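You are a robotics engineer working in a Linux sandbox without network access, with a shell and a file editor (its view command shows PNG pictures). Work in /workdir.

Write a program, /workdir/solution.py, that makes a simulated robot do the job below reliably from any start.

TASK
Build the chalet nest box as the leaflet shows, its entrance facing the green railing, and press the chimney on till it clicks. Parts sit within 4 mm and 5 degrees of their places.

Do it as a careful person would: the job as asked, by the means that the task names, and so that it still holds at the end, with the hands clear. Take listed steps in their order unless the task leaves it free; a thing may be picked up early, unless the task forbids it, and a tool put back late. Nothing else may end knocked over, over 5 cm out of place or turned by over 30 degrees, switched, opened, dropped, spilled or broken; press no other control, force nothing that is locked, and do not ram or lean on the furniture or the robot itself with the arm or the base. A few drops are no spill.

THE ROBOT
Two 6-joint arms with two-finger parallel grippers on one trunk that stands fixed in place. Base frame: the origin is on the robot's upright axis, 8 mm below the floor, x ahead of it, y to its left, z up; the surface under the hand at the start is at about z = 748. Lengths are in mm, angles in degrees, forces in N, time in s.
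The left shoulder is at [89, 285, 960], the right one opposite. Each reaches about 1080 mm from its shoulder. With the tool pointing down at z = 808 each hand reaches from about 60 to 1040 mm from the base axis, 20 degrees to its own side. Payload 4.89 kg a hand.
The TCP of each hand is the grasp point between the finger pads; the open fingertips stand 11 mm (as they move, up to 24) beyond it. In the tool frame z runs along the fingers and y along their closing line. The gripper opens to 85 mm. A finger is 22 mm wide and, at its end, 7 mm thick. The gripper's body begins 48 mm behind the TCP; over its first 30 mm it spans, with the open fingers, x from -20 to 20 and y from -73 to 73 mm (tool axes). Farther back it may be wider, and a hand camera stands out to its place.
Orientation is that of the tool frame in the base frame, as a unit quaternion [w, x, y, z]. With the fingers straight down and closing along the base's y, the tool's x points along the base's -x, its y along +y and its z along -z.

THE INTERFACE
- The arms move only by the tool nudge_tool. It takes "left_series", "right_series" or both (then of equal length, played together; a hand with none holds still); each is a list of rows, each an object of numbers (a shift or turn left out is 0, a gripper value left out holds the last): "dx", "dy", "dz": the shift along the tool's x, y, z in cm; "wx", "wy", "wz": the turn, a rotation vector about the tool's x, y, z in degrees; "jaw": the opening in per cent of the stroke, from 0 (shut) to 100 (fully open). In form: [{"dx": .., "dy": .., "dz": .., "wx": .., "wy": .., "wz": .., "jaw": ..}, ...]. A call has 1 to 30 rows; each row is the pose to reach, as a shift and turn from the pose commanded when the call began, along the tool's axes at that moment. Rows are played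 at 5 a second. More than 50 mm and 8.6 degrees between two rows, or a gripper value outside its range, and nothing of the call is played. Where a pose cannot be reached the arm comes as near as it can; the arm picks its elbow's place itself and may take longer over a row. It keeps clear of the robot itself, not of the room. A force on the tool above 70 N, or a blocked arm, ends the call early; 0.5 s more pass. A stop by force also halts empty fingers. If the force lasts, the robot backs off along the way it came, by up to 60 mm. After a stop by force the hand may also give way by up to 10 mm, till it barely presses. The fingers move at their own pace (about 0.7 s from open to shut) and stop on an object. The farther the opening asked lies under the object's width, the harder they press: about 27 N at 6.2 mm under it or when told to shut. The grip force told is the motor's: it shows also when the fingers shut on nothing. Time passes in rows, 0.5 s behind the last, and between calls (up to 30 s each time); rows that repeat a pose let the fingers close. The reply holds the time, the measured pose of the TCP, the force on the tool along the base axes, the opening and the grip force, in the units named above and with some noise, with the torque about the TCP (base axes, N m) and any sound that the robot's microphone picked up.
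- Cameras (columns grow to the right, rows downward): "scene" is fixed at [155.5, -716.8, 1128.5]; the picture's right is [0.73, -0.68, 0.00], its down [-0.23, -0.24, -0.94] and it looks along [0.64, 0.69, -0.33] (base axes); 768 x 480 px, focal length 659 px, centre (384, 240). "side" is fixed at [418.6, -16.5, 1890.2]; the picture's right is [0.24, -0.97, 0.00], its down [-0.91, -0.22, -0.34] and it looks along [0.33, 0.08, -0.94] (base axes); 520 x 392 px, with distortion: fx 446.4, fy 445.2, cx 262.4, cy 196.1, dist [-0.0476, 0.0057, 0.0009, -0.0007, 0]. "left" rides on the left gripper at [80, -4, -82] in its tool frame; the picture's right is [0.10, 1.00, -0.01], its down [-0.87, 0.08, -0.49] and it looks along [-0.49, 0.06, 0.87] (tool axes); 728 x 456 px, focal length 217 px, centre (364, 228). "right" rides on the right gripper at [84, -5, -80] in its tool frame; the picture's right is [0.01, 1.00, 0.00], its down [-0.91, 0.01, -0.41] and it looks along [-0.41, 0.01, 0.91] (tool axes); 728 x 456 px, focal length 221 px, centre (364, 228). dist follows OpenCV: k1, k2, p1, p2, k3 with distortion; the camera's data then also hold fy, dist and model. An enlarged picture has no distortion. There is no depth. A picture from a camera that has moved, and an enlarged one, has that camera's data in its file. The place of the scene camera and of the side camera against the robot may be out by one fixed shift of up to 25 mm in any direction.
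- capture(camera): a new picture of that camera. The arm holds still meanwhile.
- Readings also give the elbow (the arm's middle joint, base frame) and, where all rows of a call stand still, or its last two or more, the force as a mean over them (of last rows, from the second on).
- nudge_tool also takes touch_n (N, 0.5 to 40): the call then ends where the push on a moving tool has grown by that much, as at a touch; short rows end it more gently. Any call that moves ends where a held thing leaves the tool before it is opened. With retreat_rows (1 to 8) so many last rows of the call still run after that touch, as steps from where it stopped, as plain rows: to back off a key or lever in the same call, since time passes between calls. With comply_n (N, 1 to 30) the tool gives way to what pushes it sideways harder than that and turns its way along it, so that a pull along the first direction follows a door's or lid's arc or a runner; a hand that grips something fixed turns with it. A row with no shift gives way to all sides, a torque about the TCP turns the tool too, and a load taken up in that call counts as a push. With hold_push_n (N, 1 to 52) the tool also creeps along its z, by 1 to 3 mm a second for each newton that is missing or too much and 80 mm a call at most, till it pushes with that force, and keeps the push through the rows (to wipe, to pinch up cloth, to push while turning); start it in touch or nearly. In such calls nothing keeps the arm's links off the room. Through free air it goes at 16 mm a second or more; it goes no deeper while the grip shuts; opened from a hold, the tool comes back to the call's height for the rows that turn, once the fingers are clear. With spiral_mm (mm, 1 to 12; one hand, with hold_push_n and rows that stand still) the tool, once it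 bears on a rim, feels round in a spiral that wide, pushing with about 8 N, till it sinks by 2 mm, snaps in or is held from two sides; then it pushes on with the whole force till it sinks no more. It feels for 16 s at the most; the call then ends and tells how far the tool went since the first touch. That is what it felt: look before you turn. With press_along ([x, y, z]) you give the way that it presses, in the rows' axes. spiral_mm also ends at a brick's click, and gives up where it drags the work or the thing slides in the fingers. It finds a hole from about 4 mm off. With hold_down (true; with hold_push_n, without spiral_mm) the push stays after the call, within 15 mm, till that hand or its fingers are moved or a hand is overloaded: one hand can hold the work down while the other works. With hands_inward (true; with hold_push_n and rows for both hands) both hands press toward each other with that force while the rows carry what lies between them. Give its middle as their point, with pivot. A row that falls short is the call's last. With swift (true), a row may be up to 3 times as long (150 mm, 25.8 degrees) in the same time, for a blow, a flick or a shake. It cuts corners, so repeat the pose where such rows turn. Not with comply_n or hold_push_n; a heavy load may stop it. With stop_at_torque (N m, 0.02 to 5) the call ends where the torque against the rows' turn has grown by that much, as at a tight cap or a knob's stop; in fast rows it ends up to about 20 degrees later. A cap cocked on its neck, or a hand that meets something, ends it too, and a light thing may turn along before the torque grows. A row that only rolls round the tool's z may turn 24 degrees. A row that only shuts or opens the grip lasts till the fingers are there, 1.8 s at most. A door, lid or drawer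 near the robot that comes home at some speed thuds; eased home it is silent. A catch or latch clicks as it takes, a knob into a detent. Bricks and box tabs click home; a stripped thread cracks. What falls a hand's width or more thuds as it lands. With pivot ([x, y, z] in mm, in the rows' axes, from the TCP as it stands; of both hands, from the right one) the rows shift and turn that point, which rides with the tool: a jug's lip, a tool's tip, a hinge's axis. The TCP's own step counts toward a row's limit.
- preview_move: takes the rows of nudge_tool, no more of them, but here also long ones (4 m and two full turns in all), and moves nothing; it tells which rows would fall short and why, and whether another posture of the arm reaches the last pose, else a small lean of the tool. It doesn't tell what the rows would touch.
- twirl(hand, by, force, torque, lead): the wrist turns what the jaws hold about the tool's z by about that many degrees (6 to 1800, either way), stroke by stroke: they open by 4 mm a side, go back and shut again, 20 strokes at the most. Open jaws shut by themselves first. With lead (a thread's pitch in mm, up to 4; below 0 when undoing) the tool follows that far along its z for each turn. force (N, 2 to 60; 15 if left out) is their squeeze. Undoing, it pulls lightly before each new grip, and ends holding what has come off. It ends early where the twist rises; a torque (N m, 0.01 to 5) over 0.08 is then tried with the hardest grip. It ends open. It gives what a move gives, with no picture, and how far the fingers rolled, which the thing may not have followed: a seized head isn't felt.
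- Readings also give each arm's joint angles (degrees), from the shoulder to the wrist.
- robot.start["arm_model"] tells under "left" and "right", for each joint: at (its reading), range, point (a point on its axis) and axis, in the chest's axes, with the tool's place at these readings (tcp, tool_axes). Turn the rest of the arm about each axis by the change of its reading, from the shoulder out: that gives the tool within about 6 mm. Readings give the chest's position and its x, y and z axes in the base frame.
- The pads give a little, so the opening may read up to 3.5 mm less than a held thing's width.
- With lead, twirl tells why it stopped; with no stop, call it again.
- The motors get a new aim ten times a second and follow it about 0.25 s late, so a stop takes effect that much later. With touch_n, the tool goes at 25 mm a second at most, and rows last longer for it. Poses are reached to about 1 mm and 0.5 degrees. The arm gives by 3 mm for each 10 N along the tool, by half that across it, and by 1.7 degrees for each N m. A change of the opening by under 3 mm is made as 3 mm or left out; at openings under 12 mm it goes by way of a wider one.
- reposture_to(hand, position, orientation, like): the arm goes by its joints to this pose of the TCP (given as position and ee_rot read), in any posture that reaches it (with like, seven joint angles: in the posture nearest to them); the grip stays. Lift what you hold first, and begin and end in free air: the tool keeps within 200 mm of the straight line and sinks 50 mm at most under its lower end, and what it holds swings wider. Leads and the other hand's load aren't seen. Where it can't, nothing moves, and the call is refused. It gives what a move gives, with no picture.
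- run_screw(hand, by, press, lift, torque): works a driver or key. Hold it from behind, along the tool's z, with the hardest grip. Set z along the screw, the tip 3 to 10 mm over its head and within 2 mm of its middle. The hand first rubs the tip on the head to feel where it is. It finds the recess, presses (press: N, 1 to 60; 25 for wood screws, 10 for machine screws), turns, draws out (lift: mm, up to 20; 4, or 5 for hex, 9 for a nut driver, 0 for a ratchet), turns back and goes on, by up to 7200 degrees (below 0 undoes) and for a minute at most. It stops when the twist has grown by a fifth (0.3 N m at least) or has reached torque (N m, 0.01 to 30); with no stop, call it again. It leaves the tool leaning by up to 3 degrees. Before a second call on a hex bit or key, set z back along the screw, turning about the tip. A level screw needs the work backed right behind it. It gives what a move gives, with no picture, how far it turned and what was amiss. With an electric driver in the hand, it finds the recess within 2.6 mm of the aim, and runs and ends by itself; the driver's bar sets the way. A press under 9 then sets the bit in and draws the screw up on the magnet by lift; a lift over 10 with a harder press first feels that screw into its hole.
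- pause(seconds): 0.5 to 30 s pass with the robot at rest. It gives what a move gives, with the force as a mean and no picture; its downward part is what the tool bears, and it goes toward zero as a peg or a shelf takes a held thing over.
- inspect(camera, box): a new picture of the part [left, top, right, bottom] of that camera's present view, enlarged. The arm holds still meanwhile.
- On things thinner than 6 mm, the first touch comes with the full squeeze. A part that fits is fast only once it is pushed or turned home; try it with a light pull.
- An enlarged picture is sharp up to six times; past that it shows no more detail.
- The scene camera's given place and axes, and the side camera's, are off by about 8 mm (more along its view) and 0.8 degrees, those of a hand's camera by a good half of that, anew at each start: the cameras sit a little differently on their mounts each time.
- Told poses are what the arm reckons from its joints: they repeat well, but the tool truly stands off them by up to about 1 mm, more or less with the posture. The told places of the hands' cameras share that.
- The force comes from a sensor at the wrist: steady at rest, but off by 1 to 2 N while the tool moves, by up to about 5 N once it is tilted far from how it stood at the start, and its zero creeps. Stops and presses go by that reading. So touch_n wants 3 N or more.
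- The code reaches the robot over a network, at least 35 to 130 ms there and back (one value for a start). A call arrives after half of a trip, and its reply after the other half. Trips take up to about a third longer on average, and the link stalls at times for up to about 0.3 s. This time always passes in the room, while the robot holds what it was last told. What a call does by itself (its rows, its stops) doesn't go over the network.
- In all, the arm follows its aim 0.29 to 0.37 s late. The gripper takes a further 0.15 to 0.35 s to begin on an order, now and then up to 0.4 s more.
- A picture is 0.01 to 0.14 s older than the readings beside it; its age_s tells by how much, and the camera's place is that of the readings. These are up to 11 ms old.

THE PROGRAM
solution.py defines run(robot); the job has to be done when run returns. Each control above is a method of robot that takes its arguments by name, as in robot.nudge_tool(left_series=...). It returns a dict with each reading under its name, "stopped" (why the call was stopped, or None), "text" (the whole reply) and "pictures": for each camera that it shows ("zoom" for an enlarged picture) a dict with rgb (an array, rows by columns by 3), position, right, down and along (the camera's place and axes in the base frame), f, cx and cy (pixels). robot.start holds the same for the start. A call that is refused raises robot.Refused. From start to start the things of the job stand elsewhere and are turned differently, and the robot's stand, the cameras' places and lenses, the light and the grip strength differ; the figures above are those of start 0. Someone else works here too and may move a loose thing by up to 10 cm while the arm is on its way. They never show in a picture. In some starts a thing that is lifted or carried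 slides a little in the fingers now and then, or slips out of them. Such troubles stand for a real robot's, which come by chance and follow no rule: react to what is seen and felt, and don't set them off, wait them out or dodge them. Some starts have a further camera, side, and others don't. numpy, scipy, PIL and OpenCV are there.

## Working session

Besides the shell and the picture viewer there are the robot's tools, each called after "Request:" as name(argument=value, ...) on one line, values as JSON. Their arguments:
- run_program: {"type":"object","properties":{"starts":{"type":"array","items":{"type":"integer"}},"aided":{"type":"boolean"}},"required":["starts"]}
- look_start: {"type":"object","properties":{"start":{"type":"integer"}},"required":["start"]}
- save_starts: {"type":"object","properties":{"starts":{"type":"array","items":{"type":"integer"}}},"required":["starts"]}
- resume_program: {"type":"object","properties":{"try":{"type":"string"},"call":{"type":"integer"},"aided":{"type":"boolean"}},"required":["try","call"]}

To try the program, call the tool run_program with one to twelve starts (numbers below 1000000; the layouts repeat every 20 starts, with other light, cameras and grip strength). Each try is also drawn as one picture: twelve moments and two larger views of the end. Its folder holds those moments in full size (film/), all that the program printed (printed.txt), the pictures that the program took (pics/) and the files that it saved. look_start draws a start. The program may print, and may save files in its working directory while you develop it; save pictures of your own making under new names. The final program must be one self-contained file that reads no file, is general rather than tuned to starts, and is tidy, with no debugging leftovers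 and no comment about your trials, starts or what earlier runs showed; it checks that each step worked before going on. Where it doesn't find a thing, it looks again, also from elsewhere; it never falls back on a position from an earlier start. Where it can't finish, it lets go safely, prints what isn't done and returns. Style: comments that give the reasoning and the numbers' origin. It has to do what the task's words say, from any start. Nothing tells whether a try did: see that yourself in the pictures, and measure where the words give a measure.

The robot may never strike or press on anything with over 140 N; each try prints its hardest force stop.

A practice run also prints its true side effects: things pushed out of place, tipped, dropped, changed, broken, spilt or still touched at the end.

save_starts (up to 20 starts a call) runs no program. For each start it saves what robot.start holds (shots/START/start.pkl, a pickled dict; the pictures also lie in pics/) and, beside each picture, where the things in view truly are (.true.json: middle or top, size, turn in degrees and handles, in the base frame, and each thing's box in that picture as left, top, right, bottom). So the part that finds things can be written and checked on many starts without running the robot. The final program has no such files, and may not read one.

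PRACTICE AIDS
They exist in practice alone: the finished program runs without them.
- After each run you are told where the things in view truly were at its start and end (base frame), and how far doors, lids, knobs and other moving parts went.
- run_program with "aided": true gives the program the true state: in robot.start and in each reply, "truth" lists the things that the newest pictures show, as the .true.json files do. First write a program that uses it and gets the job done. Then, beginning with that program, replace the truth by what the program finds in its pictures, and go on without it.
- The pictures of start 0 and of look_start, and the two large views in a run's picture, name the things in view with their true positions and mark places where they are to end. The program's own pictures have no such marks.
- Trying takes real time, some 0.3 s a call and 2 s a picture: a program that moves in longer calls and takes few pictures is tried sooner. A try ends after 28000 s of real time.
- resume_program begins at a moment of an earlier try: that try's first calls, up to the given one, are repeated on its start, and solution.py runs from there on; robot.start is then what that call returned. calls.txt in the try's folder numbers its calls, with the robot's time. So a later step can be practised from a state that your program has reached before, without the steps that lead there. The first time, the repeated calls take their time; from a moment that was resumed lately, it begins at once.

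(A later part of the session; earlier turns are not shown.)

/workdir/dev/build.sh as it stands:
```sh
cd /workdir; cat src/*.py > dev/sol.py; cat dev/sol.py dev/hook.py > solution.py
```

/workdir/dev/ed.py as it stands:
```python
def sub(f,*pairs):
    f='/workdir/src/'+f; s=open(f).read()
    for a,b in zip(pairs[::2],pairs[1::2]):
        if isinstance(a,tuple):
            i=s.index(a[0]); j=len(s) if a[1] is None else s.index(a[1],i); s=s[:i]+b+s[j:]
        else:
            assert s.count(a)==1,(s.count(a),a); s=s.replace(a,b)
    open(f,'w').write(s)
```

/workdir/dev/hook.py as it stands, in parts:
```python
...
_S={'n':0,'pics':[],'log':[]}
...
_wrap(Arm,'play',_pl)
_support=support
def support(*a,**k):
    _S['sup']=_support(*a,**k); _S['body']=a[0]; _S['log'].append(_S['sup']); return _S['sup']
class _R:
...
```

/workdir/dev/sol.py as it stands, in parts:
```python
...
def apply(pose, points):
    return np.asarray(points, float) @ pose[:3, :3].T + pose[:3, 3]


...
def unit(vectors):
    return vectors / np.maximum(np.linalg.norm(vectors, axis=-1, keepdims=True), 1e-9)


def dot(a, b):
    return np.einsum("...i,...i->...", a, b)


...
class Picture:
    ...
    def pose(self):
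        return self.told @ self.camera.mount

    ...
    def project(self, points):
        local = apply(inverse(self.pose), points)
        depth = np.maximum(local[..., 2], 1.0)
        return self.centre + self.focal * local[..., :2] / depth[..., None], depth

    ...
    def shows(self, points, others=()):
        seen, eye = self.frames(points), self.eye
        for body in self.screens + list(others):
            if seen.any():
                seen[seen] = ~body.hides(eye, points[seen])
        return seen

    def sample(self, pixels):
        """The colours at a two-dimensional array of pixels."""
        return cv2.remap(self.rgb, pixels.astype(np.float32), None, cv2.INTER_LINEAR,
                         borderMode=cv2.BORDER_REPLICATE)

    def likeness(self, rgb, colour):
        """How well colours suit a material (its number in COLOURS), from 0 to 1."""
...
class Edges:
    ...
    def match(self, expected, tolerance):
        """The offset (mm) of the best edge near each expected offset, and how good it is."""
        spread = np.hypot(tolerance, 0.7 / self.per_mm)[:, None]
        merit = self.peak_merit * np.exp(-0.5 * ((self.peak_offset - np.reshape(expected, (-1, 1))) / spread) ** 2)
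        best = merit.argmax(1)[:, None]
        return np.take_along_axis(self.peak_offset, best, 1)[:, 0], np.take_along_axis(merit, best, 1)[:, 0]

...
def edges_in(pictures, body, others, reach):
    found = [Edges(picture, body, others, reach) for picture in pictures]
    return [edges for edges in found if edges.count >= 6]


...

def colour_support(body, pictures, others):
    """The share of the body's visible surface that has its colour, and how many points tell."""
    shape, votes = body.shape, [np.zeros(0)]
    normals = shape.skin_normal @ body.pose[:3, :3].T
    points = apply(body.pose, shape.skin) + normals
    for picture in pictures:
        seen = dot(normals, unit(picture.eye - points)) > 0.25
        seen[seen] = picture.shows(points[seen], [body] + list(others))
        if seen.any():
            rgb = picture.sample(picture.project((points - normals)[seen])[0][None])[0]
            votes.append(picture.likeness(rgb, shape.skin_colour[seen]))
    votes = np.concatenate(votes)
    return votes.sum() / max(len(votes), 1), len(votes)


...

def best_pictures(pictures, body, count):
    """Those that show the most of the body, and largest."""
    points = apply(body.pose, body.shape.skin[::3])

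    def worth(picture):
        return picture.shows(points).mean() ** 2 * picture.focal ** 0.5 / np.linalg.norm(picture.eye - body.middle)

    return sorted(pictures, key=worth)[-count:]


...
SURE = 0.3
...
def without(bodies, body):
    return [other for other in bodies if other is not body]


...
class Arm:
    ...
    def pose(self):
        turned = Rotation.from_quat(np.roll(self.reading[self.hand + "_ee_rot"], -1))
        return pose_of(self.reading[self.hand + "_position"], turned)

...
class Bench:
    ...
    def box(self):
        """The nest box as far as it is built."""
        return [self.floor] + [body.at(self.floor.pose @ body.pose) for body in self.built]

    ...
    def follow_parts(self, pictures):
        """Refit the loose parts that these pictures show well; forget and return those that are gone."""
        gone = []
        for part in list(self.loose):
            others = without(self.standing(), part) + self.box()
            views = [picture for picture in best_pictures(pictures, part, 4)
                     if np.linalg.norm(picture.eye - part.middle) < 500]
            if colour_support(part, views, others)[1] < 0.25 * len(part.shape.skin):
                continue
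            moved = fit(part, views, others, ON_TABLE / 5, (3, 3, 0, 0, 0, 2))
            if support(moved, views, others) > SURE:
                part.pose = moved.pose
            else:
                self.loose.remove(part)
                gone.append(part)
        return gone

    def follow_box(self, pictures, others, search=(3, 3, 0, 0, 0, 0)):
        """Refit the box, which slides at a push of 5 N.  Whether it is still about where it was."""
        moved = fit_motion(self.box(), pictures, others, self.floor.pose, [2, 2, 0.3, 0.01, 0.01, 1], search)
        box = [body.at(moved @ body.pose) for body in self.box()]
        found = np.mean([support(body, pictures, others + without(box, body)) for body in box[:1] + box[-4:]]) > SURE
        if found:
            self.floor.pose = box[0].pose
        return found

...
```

```bash
cd /workdir && cut -c1-190 runs/013_start0/log.txt
```

```text
[36] survey scale 0.982 table [798.8  39.  745.9 -12.8] leaflet [197.7  18.3   0.8] missing [] [array([-2.7, -0.4, -7.6, -0.2, -0.6,  0. ]), array([ -5.8,   4.8, -10.7,  -0.3,  -0.6,   0.3])
[36] PICK long log [816.1 452.1 767.1] left cost 14 pitch -0 lean 0 gap 26 [ 0.  -0.  38.7] t 65.0
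[38]   sight True 0.88 0.71 0.48
[40]   sight True 0.88 0.71 0.43
[43]   picked d [-0.1 -0.3 -0.5 -0.  -0.   0. ] gap 13.5 sup 0.43
[46]   meas floor [0.6 0.2 0.8 0.1] held [-0.1 -0.  -0.7 -0.   0.2  0. ] sup 0.71 box 0.68
[49]   meas floor [-0.2  0.   0.3 -0.1] held [-0.1 -0.3 -0.2 -0.  -0.   0. ] sup 0.75 box 0.67
[52]   down [-0.3  0.4 -0.8  0.   0.4  0. ] aim [0. 0. 0.] F [ 0.3 -1.3  5. ] [ True False]
[57]   confirm 0.80 [-0.1 -0.3 -1.1 -0.7  0.2 -0.1] box 0.65
[57] PICK long log [769.1 199.7 767.1] left cost 16 pitch -0 lean 0 gap 26 [ 0.  -0.  38.7] t 91.2
[59]   sight True 0.87 0.79 0.51
[61]   sight True 0.88 0.74 0.43
[64]   picked d [-0.  -0.1 -0.4 -0.   0.  -0. ] gap 13.5 sup 0.43
[67]   meas floor [ 0.5 -0.   0.2 -0.1] held [-0.1 -0.2 -0.   0.  -0.1  0. ] sup 0.68 box 0.70
[70]   meas floor [-0.4 -0.2  0.1  0. ] held [-0.4 -0.   0.3 -0.   0.1  0. ] sup 0.73 box 0.63
[73]   down [-0.6 -0.1  0.   0.2  0.   0.1] aim [0. 0. 0.] F [-1.8  0.7  6.7] [ True  True]
[78]   confirm 0.84 [ 0.3 -0.7 -0.1 -0.6 -0.1  0. ] box 0.68
[78] PICK short log [ 730.7 -174.   767.2] right cost 24 pitch -0 lean 0 gap 26 [-0.   0.  38.7] t 43.1
[81]   sight True 0.86 0.34 0.52
[83]   sight True 0.86 0.44 0.48
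[86]   picked d [-0.8 -0.3  0.1  0.  -0.   0.1] gap 13.5 sup 0.48
[89]   meas floor [-0.   0.   0.1  0.3] held [-0.6 -1.  -0.1  0.   0.  -0. ] sup 0.48 box 0.57
[92]   meas floor [ 0.2  0.2  0.2 -0. ] held [ 0.7  1.  -0.1 -0.  -0.3 -0. ] sup 0.70 box 0.52
[95]   down [ 0.2 -0.9 -0.2  0.1 -0.2 -0.1] aim [0. 0. 0.] F [-1.8 -0.9  6.8] [ True  True]
[100]   confirm 0.83 [ 0.4  0.3 -0.2 -0.4  0.  -0.2] box 0.53
[100] PICK short log [ 600.8 -128.9  767.2] right cost 24 pitch -0 lean 0 gap 26 [ 0.  -0.  38.7] t 146.6
[102]   sight True 0.81 0.29 0.49
[104]   sight True 0.77 0.52 0.37
[107]   picked d [ 0.2 -0.3  0.1 -0.  -0.   0.1] gap 13.5 sup 0.37
[110]   meas floor [-0.3 -0.1 -0.2 -0. ] held [ 0.2  0.3  0.1  0.   0.2 -0. ] sup 0.68 box 0.55
[113]   meas floor [-0.3  0.  -0.3  0.1] held [ 0.   0.1 -0.2  0.  -0.  -0. ] sup 0.76 box 0.55
[116]   down [-0.   0.1  0.4  0.  -0.  -0.3] aim [0. 0. 0.] F [-0.7  0.2  6.3] [False  True]
[121]   confirm 0.80 [-0.2 -0.1  0.1 -0.5  0.2  0.2] box 0.59
[121] PICK long log [1037.9  401.6  767.2] left cost 50 pitch -24 lean 0 gap 26 [-5.7  0.  41.1] t 120.9
[124]   sight True 0.88 0.74 0.44
[126]   sight True 0.88 0.65 0.39
[129]   picked d [ 0.2 -0.  -0.3  0.   0.  -0. ] gap 13.5 sup 0.39
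[132]   meas floor [-1.2  0.   0.3  0. ] held [-0.1 -0.1  0.   0.  -0.   0. ] sup 0.74 box 0.69
[135]   meas floor [ 0.   0.1  0.  -0.1] held [ 0.3  0.1 -0.3  0.  -0.1  0. ] sup 0.68 box 0.67
[138]   down [ 0.2  0.  -0.3 -0.  -0.1  0. ] aim [0. 0. 0.] F [-0.6  0.5  6.3] [ True  True]
[143]   confirm 0.82 [-0.4 -0.3 -0.5 -0.5  0.2  0. ] box 0.57
[143] PICK long log [959.1 196.7 766.9] left cost 59 pitch -0 lean -8 gap 36 [ 0.  -0.  38.7] t 200.4
[145]   sight True 0.83 0.59 0.34
[147]   sight True 0.82 0.58 0.40
[150]   picked d [-0.4  0.3 -0.5 -0.  -0.   0. ] gap 13.5 sup 0.40
[153]   meas floor [ 1.  -0.5  0.   0.1] held [-0.5 -0.5  0.4 -0.   0.   0. ] sup 0.75 box 0.46
[156]   meas floor [-0.1  0.  -0.   0. ] held [ 0.2  0.2  0.3 -0.   0.   0. ] sup 0.75 box 0.37
[159]   down [-0.6  0.2  0.3  0.   0.   0.1] aim [0. 0. 0.] F [-1.4  0.4  6.1] [ True  True]
[164]   confirm 0.79 [-0.  -0.2 -0.1 -0.9 -0.   0.3] box 0.50
[164] PICK short log [ 877.1 -219.7  767.2] right cost 44 pitch -0 lean 0 gap 26 [-19.6   0.   38.7] t 176.6
[167]   sight True 0.81 0.23 0.53
[169]   sight True 0.69 0.35 0.48
[172]   picked d [-0.2  0.4  0.1  0.  -0.  -0. ] gap 13.5 sup 0.48
[175]   meas floor [0.9 0.6 0.5 0.1] held [ 0.  -0.1 -0.7  0.   0.4  0. ] sup 0.66 box 0.54
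[178]   meas floor [-0.2 -0.4  0.1 -0.1] held [ 0.3 -0.2  1.1  0.  -0.6  0. ] sup 0.74 box 0.44
[181]   down [-0.1 -0.4  0.3 -0.  -0.2 -0.3] aim [0. 0. 0.] F [-1.7 -1.7  5.9] [ True  True]
[186]   confirm 0.75 [ 0.3  0.4 -0.1 -0.2 -0.1  0.2] box 0.46
[186] PICK short log [749.8 -88.3 767.2] right cost 94 pitch 12 lean 0 gap 26 [22.6  0.  52.3] t 256.4
[188]   sight True 0.87 0.18 0.50
[190]   sight True 0.85 0.23 0.46
[193]   picked d [-0.3 -0.1 -0.3 -0.   0.   0. ] gap 13.5 sup 0.46
[196]   meas floor [-0.3 -0.2 -0.6  0. ] held [ 0.   0.1  0.4  0.   0.3 -0. ] sup 0.79 box 0.51
[199]   meas floor [-0.   0.1 -0.  -0. ] held [ 0.2  0.1 -0.2  0.  -0.  -0. ] sup 0.82 box 0.52
[202]   down [-0.2  0.7  0.5  0.1  0.2  0.1] aim [0. 0. 0.] F [0.5 2.  5.4] [ True  True]
[207]   confirm 0.83 [-0.4  0.6  0.1  0.1  0.1  0. ] box 0.52
[207] PICK long log [898.8   5.9 767. ] right cost 60 pitch -12 lean 0 gap 26 [-2.9  0.  40.5] t 284.1
[210]   sight True 0.85 0.62 0.46
[212]   sight True 0.79 0.55 0.36
[215]   picked d [ 0.3  0.5  0.   0.  -0.   0.1] gap 13.5 sup 0.36
[218]   meas floor [ 0.2  0.2  0.3 -0.1] held [ 0.4  0.3 -0.2  0.  -0.   0. ] sup 0.80 box 0.51
[221]   meas floor [ 0.4 -0.1  0.2 -0. ] held [-0.4  0.2  0.1  0.  -0.2  0. ] sup 0.77 box 0.48
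[224]   down [ 0.5  0.4 -0.2  0.2 -0.2 -0.3] aim [0. 0. 0.] F [-1.4 -0.5  6.3] [ True  True]
[229]   confirm 0.79 [ 0.1 -0.2 -0.4 -0.9  0.3  0. ] box 0.47
[229] PICK long log [866.5 346.4 767.2] left cost 50 pitch -0 lean 0 gap 26 [-19.6  -0.   50.5] t 230.9
[232]   sight True 0.87 0.69 0.49
[234]   sight True 0.88 0.66 0.44
[237]   picked d [-0.2 -0.3 -0.6  0.  -0.  -0.1] gap 13.5 sup 0.44
[240]   meas floor [-0.5  0.3 -0.   0. ] held [ 0.4 -0.   0.6 -0.   0.   0. ] sup 0.86 box 0.53
[243]   meas floor [-0.2 -0.2  0.2  0. ] held [-0.2 -0.2  0.1 -0.  -0.  -0. ] sup 0.85 box 0.51
[246]   down [ 0.1  0.3  0.  -0.3 -0.  -0.2] aim [0. 0. 0.] F [-0.9  0.2  5.4] [ True  True]
[251]   confirm 0.84 [-0.3 -0.4 -0.  -0.9 -0.  -0.1] box 0.53
[251] PICK entrance gable [ 826.9 -200.9  776.9] right cost 23 pitch -0 lean 0 gap 26 [-0.   0.  54.4] t 317.1
[254]   sight True 0.76 0.22 0.30
[256]   sight True 0.69 0.16 0.36
[259]   picked d [ 0.1  0.4  0.2  0.   0.  -0.1] gap 13.5 sup 0.36
[262]   meas floor [ 0.9  0.2  0.1 -0. ] held [-0.1  0.1  0.6  0.  -0.4 -0. ] sup 0.77 box 0.47
[265]   meas floor [-0.   0.2  0.1  0.1] held [-0.1 -0.3  0.2  0.  -0.1 -0. ] sup 0.80 box 0.48
[268]   down [ 0.8 -0.5  0.8  0.  -0.5 -0.3] aim [0. 0. 0.] F [-1.5 -0.7  6.1] [ True  True]
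[273]   confirm 0.77 [-0.5  0.4  0.5  0.   0.   0.1] box 0.47
[273] PICK plain gable [853.  298.6 776.8] left cost 17 pitch -0 lean 0 gap 26 [-0.   0.  54.4] t 343.6
[276]   sight True 0.88 0.19 0.39
[278]   sight True 0.86 0.17 0.39
[281]   picked d [-0.1 -0.  -0.  -0.   0.   0. ] gap 13.5 sup 0.39
[284]   meas floor [-0.7 -0.6 -0.3 -0.2] held [ 0.5 -0.3 -0.3 -0.  -0.  -0. ] sup 0.83 box 0.50
[287]   meas floor [ 0.1  0.2 -0.2  0. ] held [-0.2  0.1  0.7 -0.  -0.2 -0. ] sup 0.82 box 0.48
[290]   down [ 0.5 -0.8  0.6 -0.2 -0.2 -0. ] aim [0. 0. 0.] F [-0.7 -0.3  5.5] [ True  True]
[295]   confirm 0.84 [-0.3  0.6  0.6  0.  -0.2 -0.1] box 0.47
[295] PICK ridge beam [ 849.6 -332.2  769.7] right cost 18 pitch -0 lean 0 gap 26 [-0.   0.  33.8] t 370.5
[298]   sight True 0.81
[300]   sight True 0.79
[303]   picked d [-0.3  0.1 -0.2  0.   0.  -0. ] gap 13.5 sup 0.79
[306]   meas floor [0.1 0.4 0.3 0.2] held [-0.2  0.  -0.   0.  -0.2  0. ] sup 0.85 box 0.54
[309]   meas floor [ 0.1  0.1  0.1 -0. ] held [-0.5 -0.   0.1  0.   0.   0. ] sup 0.82 box 0.43
[312]   down [ 0.  -0.3  0.  -0.1 -0.2  0.1] aim [0. 0. 0.] F [-0.6 -0.5  5.7] [ True  True]
[317]   confirm 0.87 [-0.4 -0.5  0.2 -1.2  0.3 -0. ] box 0.54
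[317] PICK roof board [769.3 575.6 758.4] left cost 15 pitch -0 lean 0 gap 26 [ 0.  -5.9 33.8] t 398.1
[320]   sight True 0.90
[322]   sight True 0.92
[325]   picked d [ 0.2 -0.2 -0.4 -0.  -0.  -0. ] gap 13.5 sup 0.92
[327] the box is not where it was; trying again
[335] stock: missing [] new [] gone []
[338] the box is not where it was; trying again
[346] stock: missing [] new [] gone []
[349] the box is not where it was; trying again
[357] stock: missing [] new [] gone []
[360] the box is not where it was; trying again
[368] stock: missing [] new [] gone []
[371] the box is not where it was; trying again
[379] stock: missing [] new [] gone []
[382] the box is not where it was; trying again
[390] stock: missing [] new [] gone []
[393] the box is not where it was; trying again
[401] stock: missing [] new [] gone []
[404] the box is not where it was; trying again
[404] not finished: the roof board could not be set in
[404] END cpu 54
```

View /workdir/runs/013_start0/film.png

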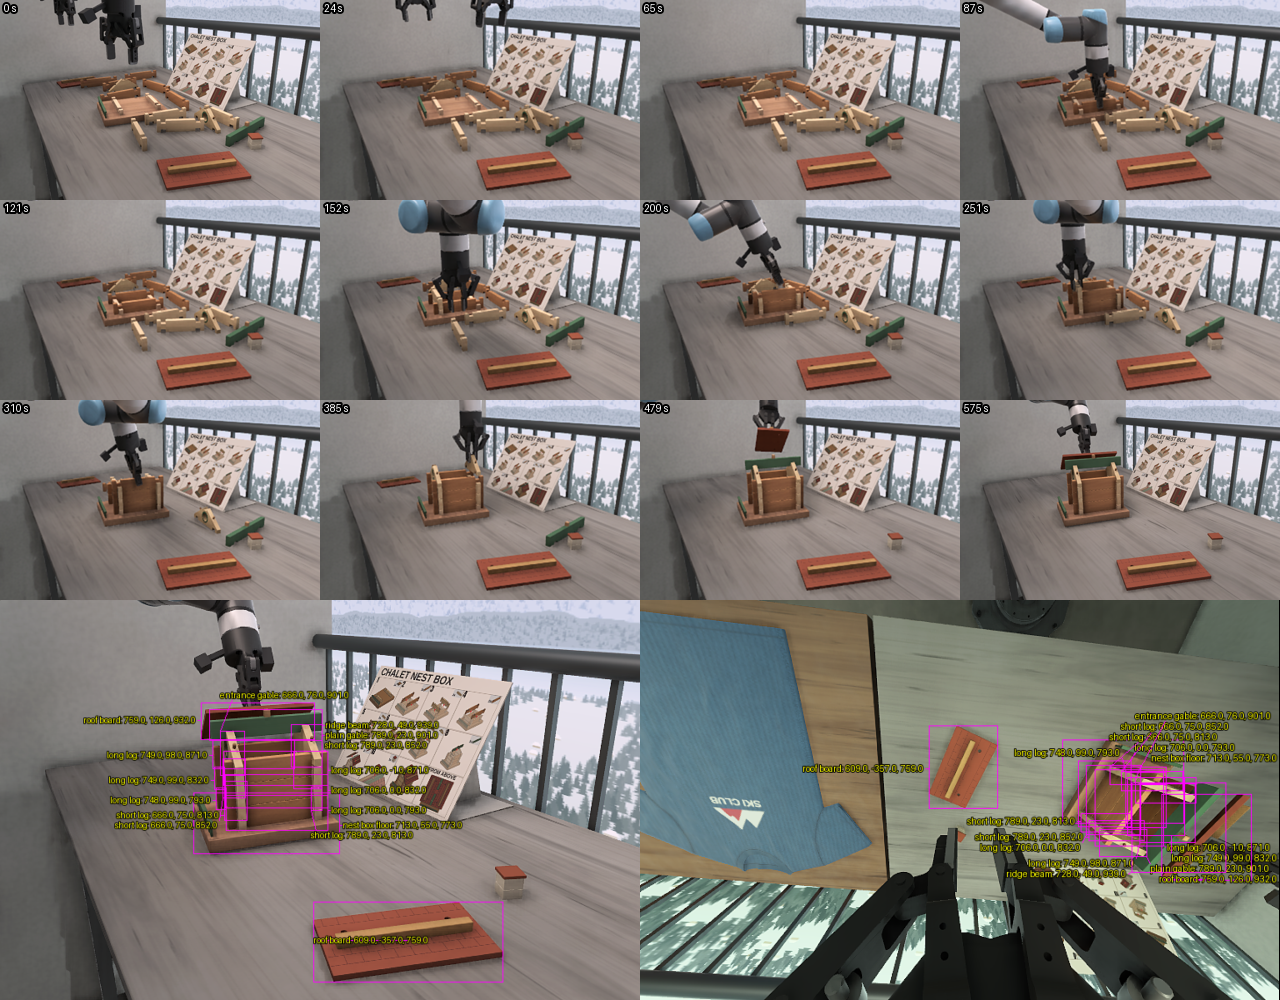

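```bash
cd /workdir && python dev/rp.py 013_0 327 155 88 89
```

```text
(no output)
```

View /workdir/v/a.jpg

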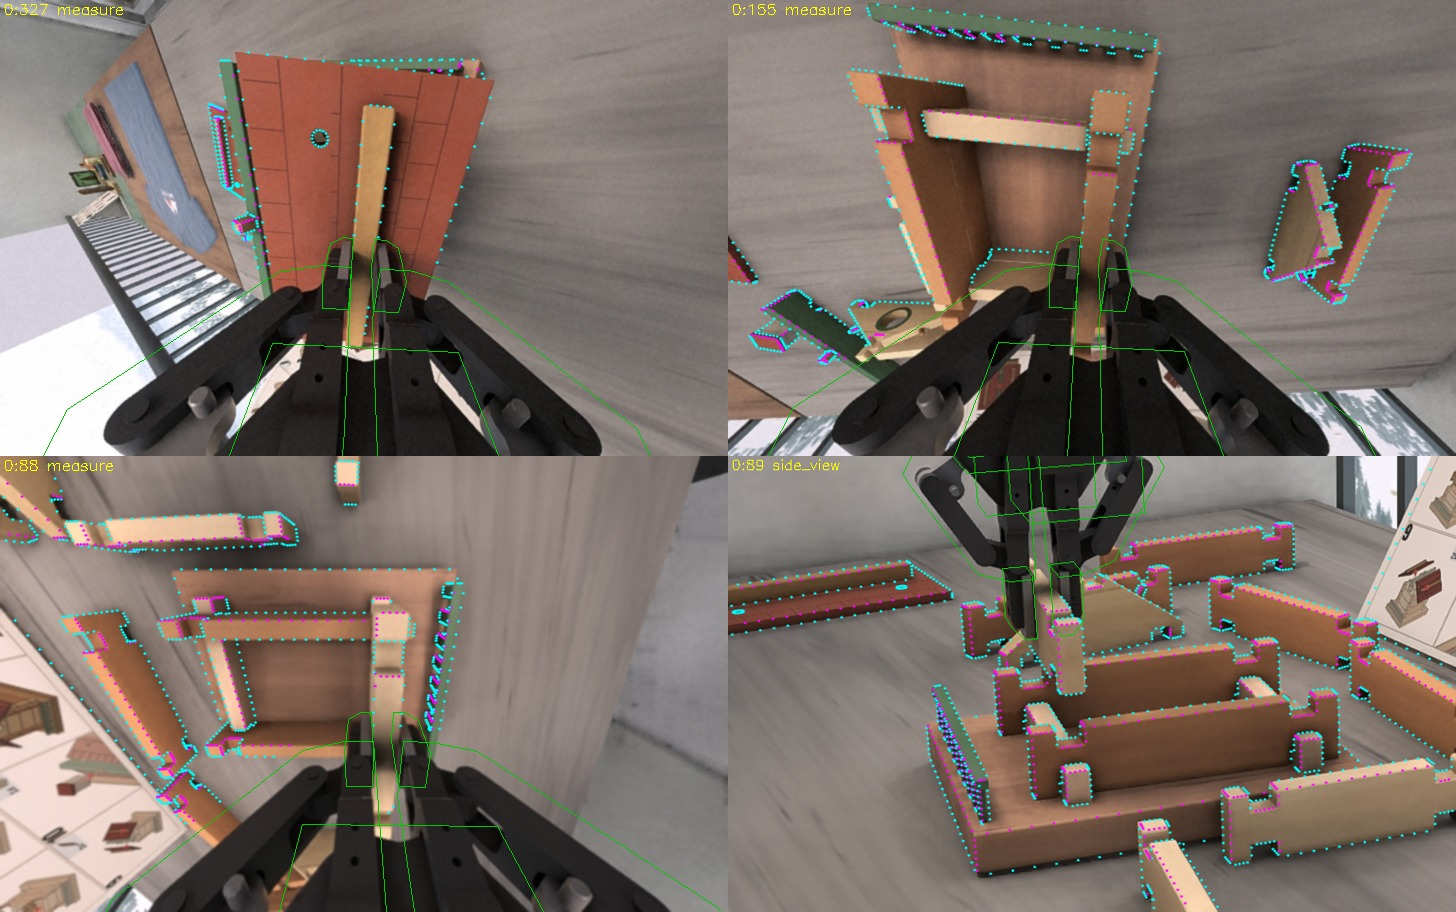

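```bash
cd /workdir && cat > /tmp/e.py <<'E'
import sys; sys.path.insert(0,'dev')
from ed import sub
sub('30_vision.py',
('def colour_support','def best_pictures'),
'''def colour_votes(body, pictures, others):
    """How well each visible point of the body's surface has its colour."""
    shape, votes = body.shape, []
    normals = shape.skin_normal @ body.pose[:3, :3].T
    points = apply(body.pose, shape.skin) + normals
    for picture in pictures:
        seen = dot(normals, unit(picture.eye - points)) > 0.25
        seen[seen] = picture.shows(points[seen], [body] + list(others))
        if seen.any():
            rgb = picture.sample(picture.project((points - normals)[seen])[0][None])[0]
            votes += list(picture.likeness(rgb, shape.skin_colour[seen]))
    return votes


def joint_support(bodies, pictures, others):
    """How well the pictures bear out what they show of the bodies, by outline and colour: 0 to 1."""
    merits, votes = [0, 0, 0], [0]    # a few points alone prove nothing
    for body in bodies:
        around = without(bodies, body) + others
        votes += colour_votes(body, pictures, around)
        for found in edges_in(pictures, body, around, 1.5):
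            merits += list(found.match(0, 0.5)[1][found.outline])
    return np.mean(merits) * np.mean(votes)


def support(body, pictures, others):
    return joint_support([body], pictures, others)


''')
sub('70_bench.py','if colour_support(part, views, others)[1] <','if len(colour_votes(part, views, others)) <',
'found = np.mean([support(body, pictures, others + without(box, body)) for body in box[:1] + box[-4:]]) > SURE','found = joint_support(box, pictures, others) > SURE')
E
python /tmp/e.py; python - <<'E'
s=open('/workdir/dev/hook.py').read()
s=s.replace('''_support=support
def support(*a,**k):
    _S['sup']=_support(*a,**k); _S['body']=a[0]''','''_support=joint_support
def joint_support(*a,**k):
    _S['sup']=_support(*a,**k); _S['body']=a[0][0]''')
open('/workdir/dev/hook.py','w').write(s)
E
grep -n colour_support -r src dev/*.py | grep -v sol.py; sh dev/build.sh; cat dev/resume.py
```

```text
# python dev/resume.py 008_3 83 exp/foo.py  -> solution.py that restores the state at that picture call and runs foo's go(B)
import os; os.system('sh /workdir/dev/build.sh')
from rp import *
import base64,inspect,zlib
R=Run(sys.argv[1]); n=int(sys.argv[2])
st={k:v for k,v in R.start.items() if k!='pictures'}
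st['pictures']={c:dict(raw(f'{R.d}/pics/000_{c}.png')) for c in ('left','right','scene')}
for p in st['pictures'].values(): p['rgb']=p['rgb']*0
blob=base64.b64encode(zlib.compress(pickle.dumps((st,R.S[n]))))
open('solution.py','a').write(f'''
import base64,zlib
{inspect.getsource(restore)}
{open(sys.argv[3]).read()}
def run(robot):
    st,s=_pk.loads(zlib.decompress(base64.b64decode({blob!r})))
    r=_R(robot); r.start=st; _S['n']={n}
    go(restore(Builder(r),s))
''')
```

Request:
run_program(starts=[0,3], aided=true)

```text
start 0: the program ran to its end; ended at 530 s after 399 calls; force stops 0; side effects: none; picture: runs/014_start0/film.png
truly, at the start (base frame, mm): nest box floor middle [713.0, 55.0, 773.0], turned -113.0 degrees; long log middle [769.0, 200.0, 767.0], turned -10.0 degrees; long log middle [898.0, 6.0, 767.0], turned -108.0 degrees; short log middle [749.0, -88.0, 767.0], turned -21.0 degrees; short log middle [600.0, -129.0, 767.0], turned -115.0 degrees; long log middle [958.0, 197.0, 767.0], turned -91.0 degrees; long log middle [815.0, 452.0, 767.0], turned 162.0 degrees; short log middle [730.0, -174.0, 767.0], turned -39.0 degrees; short log middle [877.0, -219.0, 767.0], turned -99.0 degrees; long log middle [866.0, 347.0, 767.0], turned -5.0 degrees; long log middle [1037.0, 402.0, 767.0], turned 165.0 degrees; entrance gable middle [826.0, -201.0, 777.0], turned -111.0 degrees; plain gable middle [852.0, 299.0, 777.0], turned -8.0 degrees; ridge beam middle [849.0, -332.0, 770.0], turned 0.0 degrees; roof board middle [768.0, 576.0, 759.0], turned 78.0 degrees; roof board middle [609.0, -357.0, 759.0], turned -121.0 degrees
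truly, at the end (base frame, mm): nest box floor middle [713.0, 55.0, 773.0], turned -113.0 degrees; long log middle [748.0, 99.0, 793.0], turned -23.0 degrees; long log middle [705.0, 0.0, 871.0], turned 157.0 degrees; short log middle [788.0, 24.0, 852.0], turned -113.0 degrees; short log middle [788.0, 23.0, 812.0], turned -113.0 degrees; long log middle [748.0, 99.0, 832.0], turned -23.0 degrees; long log middle [706.0, -1.0, 793.0], turned 157.0 degrees; short log middle [665.0, 76.0, 812.0], turned 67.0 degrees; short log middle [665.0, 76.0, 852.0], turned -113.0 degrees; long log middle [748.0, 100.0, 871.0], turned -23.0 degrees; long log middle [706.0, 0.0, 832.0], turned 157.0 degrees; entrance gable middle [665.0, 76.0, 901.0], turned -113.0 degrees; plain gable middle [788.0, 24.0, 901.0], turned 67.0 degrees; ridge beam middle [727.0, 50.0, 938.0], turned -23.0 degrees; roof board middle [752.0, 109.0, 904.0], turned 67.0 degrees; roof board middle [702.0, -9.0, 904.0], turned -113.0 degrees

start 3: the program ran to its end; ended at 414 s after 347 calls; force stops 0; side effects: nb short2 is still touched; nb short3 is still touched; picture: runs/014_start3/film.png
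truly, at the start (base frame, mm): nest box floor middle [745.0, 118.0, 772.0], turned -74.0 degrees; long log middle [849.0, -56.0, 766.0], turned -75.0 degrees; long log middle [900.0, -43.0, 766.0], turned -63.0 degrees; short log middle [590.0, 479.0, 766.0], turned -163.0 degrees; short log middle [562.0, 239.0, 766.0], turned -166.0 degrees; long log middle [683.0, 362.0, 766.0], turned 23.0 degrees; long log middle [695.0, -162.0, 766.0], turned 35.0 degrees; short log middle [799.0, 590.0, 766.0], turned -97.0 degrees; short log middle [929.0, -255.0, 766.0], turned 129.0 degrees; long log middle [714.0, -83.0, 766.0], turned 28.0 degrees; long log middle [627.0, 303.0, 766.0], turned 15.0 degrees; entrance gable middle [697.0, -28.0, 776.0], turned -174.0 degrees; plain gable middle [597.0, 434.0, 776.0], turned 25.0 degrees; ridge beam middle [800.0, 349.0, 768.0], turned -101.0 degrees; roof board middle [507.0, 596.0, 758.0], turned 122.0 degrees; roof board middle [684.0, -278.0, 758.0], turned -57.0 degrees
truly, at the end (base frame, mm): nest box floor middle [744.0, 116.0, 772.0], turned -73.0 degrees; long log middle [849.0, -56.0, 766.0], turned -75.0 degrees; long log middle [900.0, -43.0, 766.0], turned -63.0 degrees; short log middle [590.0, 479.0, 766.0], turned -163.0 degrees; short log middle [562.0, 233.0, 766.0], turned -170.0 degrees; long log middle [692.0, 337.0, 754.0], turned 11.0 degrees; long log middle [773.0, 71.0, 791.0], turned 17.0 degrees; short log middle [696.0, 103.0, 844.0], turned 106.0 degrees; short log middle [696.0, 103.0, 882.0], turned -74.0 degrees; long log middle [743.0, 170.0, 791.0], turned 17.0 degrees; long log middle [632.0, 281.0, 754.0], turned 9.0 degrees; entrance gable middle [697.0, -28.0, 776.0], turned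 -174.0 degrees; plain gable middle [597.0, 434.0, 776.0], turned 25.0 degrees; ridge beam middle [800.0, 349.0, 768.0], turned -101.0 degrees; roof board middle [507.0, 596.0, 758.0], turned 122.0 degrees; roof board middle [684.0, -278.0, 758.0], turned -57.0 degrees
```

```bash
cd /workdir; tail -32 runs/014_start0/log.txt | cut -c1-220; echo ------; cut -c1-260 runs/014_start3/log.txt | grep -v "sight True"
```

```text
[314]   meas floor [ 0.6 -0.2 -0.1  0.1] held [-0.1  0.2  0.7 -0.   0.2  0. ] sup 0.83 box 0.51
[317]   meas floor [ 0.3 -0.1 -0.1  0.1] held [ 0.3 -0.2 -0.1  0.  -0.   0. ] sup 0.80 box 0.51
[320]   down [-0.6  0.1  0.3 -0.1  0.  -0.1] aim [0. 0. 0.] F [-0.5 -1.   5.5] [ True  True]
[325]   confirm 0.88 [ 0.5 -0.7  0.3 -0.3 -0.2 -0. ] box 0.55
[325] PICK roof board [769.4 576.  758. ] left cost 15 pitch -0 lean 0 gap 26 [ 0.  -5.9 33.8] t 408.9
[328]   sight True 0.90
[330]   sight True 0.89
[333]   picked d [ 0.3  0.6  0.1 -0.   0.  -0. ] gap 13.5 sup 0.89
[336]   meas floor [ 0.   1.2  0.1 -0.1] held [ 0.3  0.7 -0.7 -0.  -0.1 -0. ] sup 0.86 box 0.59
[339]   meas floor [ 0.  -0.7  0.  -0. ] held [ 0.  -0.5  0.5 -0.  -0.  -0. ] sup 0.84 box 0.60
[342]   down [ 0.4  0.1 -0.5  0.1 -0.1  0.2] aim [0. 0. 0.] F [0.8 1.6 3.2] [ True  True]
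[347]   confirm 0.84 [ 0.1 -0.6 -0.  -0.   0.   0.2] box 0.59
[347] PICK roof board [ 609.6 -357.1  758. ] right cost 15 pitch -0 lean 0 gap 26 [-0.  -5.9 33.8] t 435.0
[350]   sight True 0.86
[352]   sight True 0.90
[355]   picked d [-0.2 -0.1 -0.  -0.  -0.  -0. ] gap 13.5 sup 0.90
[358]   meas floor [-0.2 -1.6 -0.   0.4] held [-0.   0.5 -1.9  0.   0.3 -0. ] sup 0.72 box 0.53
[361]   meas floor [0.3 0.7 0.1 0. ] held [-0.2  0.1  0.1  0.   0.  -0. ] sup 0.70 box 0.59
[364]   down [ 0.1  0.6 -2.  -0.1  0.2  0.2] aim [ 0.  0. -0.] F [-0.6 -2.6  5.3] [ True  True]
[369]   confirm 0.74 [ 0.3 -0.6 -1.6  0.5 -0.1 -0.1] box 0.56
[369] PICK chimney [ 800.6 -386.4  765.4] right cost 17 pitch -0 lean 0 gap 43 [ 0.  -0.  42.8] t 482.7
[371]   sight True 0.66
[373]   sight True 0.67
[376]   picked d [ 0.1  0.1 -0.2 -0.   0.  -0.2] gap 31.2 sup 0.67
[379]   meas floor [-0.1  0.4 -0.  -0.1] held [ 0.4 -0.1  0.5 -0.   0.6 -0. ] sup 0.76 box 0.61
[382]   meas floor [ 0.1  0.1 -0.1 -0.1] held [-0.2 -0.2 -0.6 -0.  -0.2 -0. ] sup 0.76 box 0.62
[387]   down [-0.2  0.5  0.7 -0.1 -0.1  0.1] aim [0. 0. 0.] F [-0.9 -0.3  5.3] [ True  True]
[392]   confirm 0.74 [ 0.2 -0.1  1.4 -0.6 -0.1 -0.1] box 0.60
[392] PRESS_CHIMNEY
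[397]   !! ['heard: snap']
[399] The nest box is built.
[399] END cpu 51
------
[37] survey scale 0.944 table [723.9 115.7 746.5  13.5] leaflet [205.9  64.9  -0. ] missing [] [array([ 7.4,  0.5,  4.2, -0.2, -0.3, -0.3]), array([ 0.8,  0.6,  7.4,  0.1, -0.1, -0.1]), array([ 1.5,  9.3,  8.2,  0.2,  0.1, -0.4])] cpu 20
[37] PICK long log [683.2 362.2 765.7] left cost 13 pitch -0 lean 0 gap 25 [-0.   0.  38.2] t 68.5
[44] the long log slipped out of the fingers; trying again
[52] stock: missing [] new [('long log', array([632.4, 281.6, 753.3]), np.float64(-0.0)), ('long log', array([692.8, 337.7, 753.3]), np.float64(-0.0))] gone [('long log', array([627.7, 303.3, 765.7]))]
[52] PICK long log [ 695.4 -161.5  765.7] right cost 23 pitch -0 lean 0 gap 25 [-0.   0.  38.2] t 47.8
[60]   picked d [-0.4 -0.  -0.2 -0.  -0.  -0.1] gap 13.2 sup 0.36
[63]   meas floor [0.4 0.5 0.  0.2] held [ 0.7 -0.2 -1.3  0.  -0.   0. ] sup 0.61 box 0.56
[66]   meas floor [ 0.4 -0.3  0.1 -0.1] held [-0.6  0.4  1.1 -0.   0.1  0. ] sup 0.65 box 0.55
[69]   down [ 0.4  0.1 -0.9  0.  -0.1  0.2] aim [0. 0. 0.] F [-0.5 -0.8  6.7] [ True  True]
[74]   confirm 0.78 [-2.2 -0.3 -0.9 -0.7  0.1 -0.3] box 0.55
[74] PICK long log [713.7 -83.2 765.7] left cost 34 pitch -0 lean 0 gap 25 [ 0.  -0.  38.2] t 99.0
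[82]   picked d [ 0.1 -0.1  0.1  0.   0.  -0.1] gap 13.2 sup 0.36
[85]   meas floor [-0.2  0.2  0.1 -0.1] held [-0.  -0.1 -1.9 -0.   0.   0. ] sup 0.71 box 0.66
[88]   meas floor [-0.  -0.1  0.1 -0.1] held [-0.3 -0.2  0.1 -0.   0.1  0. ] sup 0.66 box 0.64
[91]   down [-0.4 -0.2  0.6 -0.1  0.  -0.2] aim [0. 0. 0.] F [-0.9  0.   5.7] [ True False]
[96]   confirm 0.74 [ 0.9 -1.1  0.4 -1.4  0.1  0.1] box 0.66
[96] PICK short log [799.7 590.3 765.7] left cost 17 pitch -0 lean 0 gap 25 [ 0.  -0.  38.2] t 148.4
[103]   picked d [ 0.8 -0.6  0.1  0.   0.  -0. ] gap 13.2 sup 0.30
[107]   meas floor [-0.4 -0.   0.4  0.1] held [-0.1 -0.4  0.7 -0.   0.   0. ] sup 0.60 box 0.59
[110]   meas floor [-0.   0.  -0.1  0. ] held [ 0.1 -0.1  0.1 -0.  -0.1  0. ] sup 0.63 box 0.56
[113]   down [-0.8 -0.   0.5 -0.  -0.1  0.1] aim [0. 0. 0.] F [-2.1 -0.3  7.7] [False  True]
[118] the short log does not sit right; trying again
[118] PICK short log [697.  104.3 809.9] left cost 21 pitch -0 lean 0 gap 25 [-0.   0.  38.2] t 174.7
[125]   picked d [-0.3 -0.  -0.   0.  -0.  -0.3] gap 13.2 sup 0.44
[128]   meas floor [ 0.1  0.1  0.1 -0. ] held [ 0.7  0.5  0.9  0.  -0.3  0. ] sup 0.59 box 0.62
[131]   meas floor [-0.1 -0.1 -0.1 -0. ] held [-0.2 -0.1 -0.2 -0.   0.   0. ] sup 0.61 box 0.54
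[134]   down [ 0.3  0.1  0.1  0.1 -0.1 -0.1] aim [0. 0. 0.] F [-2.3  0.5  7.5] [ True  True]
[139] the short log does not sit right; trying again
[139] PICK short log [697.6 104.  810. ] left cost 21 pitch -0 lean 0 gap 25 [-0.   0.  38.2] t 194.2
[146] the short log slipped out of the fingers; trying again
[155] stock: missing [] new [('short log', array([1122.5,   45.8,  753.1]), np.float64(-0.0))] gone []
[155] PICK short log [ 929.2 -254.4  765.7] right cost 31 pitch -0 lean 0 gap 25 [ 0.  -0.  38.2] t 210.6
[163]   picked d [ 0.4  0.3 -0.2 -0.  -0.   0.1] gap 13.2 sup 0.38
[167]   meas floor [ 0.4  0.2 -0.  -0. ] held [1.9 0.1 1.5 0.  0.  0. ] sup 0.64 box 0.58
[170]   meas floor [ 0.1  0.2 -0.  -0. ] held [-1.7  0.1  0.7 -0.  -0.1  0. ] sup 0.55 box 0.54
[183]   down [ 0.3  0.3 33.5  0.1  0.   0.1] aim [0. 0. 0.] F [-0.9 -0.4  8.2] [ True  True]
[187]   meas floor [-0.3 -0.1  0.1 -0. ] held [ 0.4  0.1  5.2  0.  -0.  -0. ] sup 0.56 box 0.54
[200]   down [ 0.1  0.1 23.8 -0.   0.   0. ] aim [-0.8 -0.4  0. ] F [ 0.5 -1.6  6.6] [ True  True]
[204]   meas floor [ 0.3 -0.1 -0.2 -0. ] held [ 0.  0.  0. -0. -0.  0.] sup 0.19 box 0.51
[217]   down [-0.2 -0.3 24.2  0.   0.2  0. ] aim [ 0.8 -0.8  0. ] F [0.6 5.7 7. ] [ True  True]
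[221]   meas floor [ 0.8  0.7 -0.   0.1] held [ 0.  0.  0. -0. -0.  0.] sup 0.30 box 0.51
[234]   down [ 0.3 -0.5 24.1 -0.3 -0.  -0.1] aim [-0.4  1.6  0. ] F [-3.6  1.2 10.2] [False  True]
[238]   meas floor [-0.2  0.4 -0.   0.1] held [ 0.  0.  0. -0. -0.  0.] sup 0.23 box 0.49
[251]   down [-0.8  0.4 23.9  0.2  0.1 -0. ] aim [1.2 0.8 0. ] F [-1.2  3.3  8. ] [False  True]
[255]   meas floor [-0.   0.3  0.   0.1] held [ 0.  0.  0. -0. -0.  0.] sup 0.23 box 0.50
[268]   down [-1.   0.2 23.8  0.2  0.3  0.3] aim [1.2 0.8 0. ] F [-1.4  6.9  5.2] [ True False]
[272]   meas floor [0.1 0.5 0.2 0.1] held [ 0.  0.  0. -0. -0.  0.] sup 0.23 box 0.48
[285]   down [-0.1 -0.4 23.6 -0.4 -0.   0.1] aim [0.4 2.4 0. ] F [-6.6 -1.9  9.8] [False  True]
[289]   meas floor [-0.1  0.1 -0.1  0. ] held [ 3.5 -0.2  6.9 -0.  -3.9 -0. ] sup 0.31 box 0.49
[302]   down [-0.1 -0.  28.2  0.1 -0.  -0.1] aim [ 1.2  0.4 -0.4] F [-0.8 -0.7  6.2] [ True False]
[306]   meas floor [ 0.  -0.4  0.1  0. ] held [ 0.6 -0.   4.3 -0.  -3.4  0. ] sup 0.33 box 0.50
[319]   down [ 0.3 -0.   8.4  0.1 -0.1  0.2] aim [ 1.2  1.2 -0.4] F [-2.7 -3.4  7.4] [ True False]
[323]   meas floor [ 0.   0.  -0.1  0. ] held [-0. -0.  0.  0.  0.  0.] sup 0.18 box 0.51
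[326]   down [ 0.1 -0.3 16.6  0.2  0.1 -0.3] aim [ 0.8  2.  -0.4] F [-1.4 -1.4  6.2] [ True  True]
[327] SET_ASIDE
[327] there is no free spot for the short log; trying again
[330]   meas floor [-0.1  0.1 -0.2  0. ] held [-0. -0.  0.  0.  0.  0.] sup 0.27 box 0.52
[332]   meas floor [ 0.  0. -0. -0.] held [-0. -0.  0.  0.  0.  0.] sup 0.26 box 0.51
[332] SET_ASIDE
[332] there is no free spot for the short log; trying again
[335]   meas floor [-0. -0.  0.  0.] held [-0. -0.  0.  0.  0.  0.] sup 0.29 box 0.50
[337]   meas floor [ 0.  0. -0. -0.] held [-0. -0.  0.  0.  0.  0.] sup 0.24 box 0.51
[337] SET_ASIDE
[337] there is no free spot for the short log; trying again
[340]   meas floor [ 0.  0.  0. -0.] held [-0. -0.  0.  0.  0.  0.] sup 0.29 box 0.51
[342]   meas floor [ 0. -0.  0.  0.] held [-0. -0.  0.  0.  0.  0.] sup 0.26 box 0.51
[342] SET_ASIDE
[342] there is no free spot for the short log; trying again
[345]   meas floor [-0.  0. -0. -0.] held [-0. -0.  0.  0.  0.  0.] sup 0.26 box 0.51
[347]   meas floor [-0.  0.  0. -0.] held [-0. -0.  0.  0.  0.  0.] sup 0.25 box 0.51
[347] SET_ASIDE
[347] there is no free spot for the short log; trying again
[347] not finished: the short log could not be set in
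[347] END cpu 56
```

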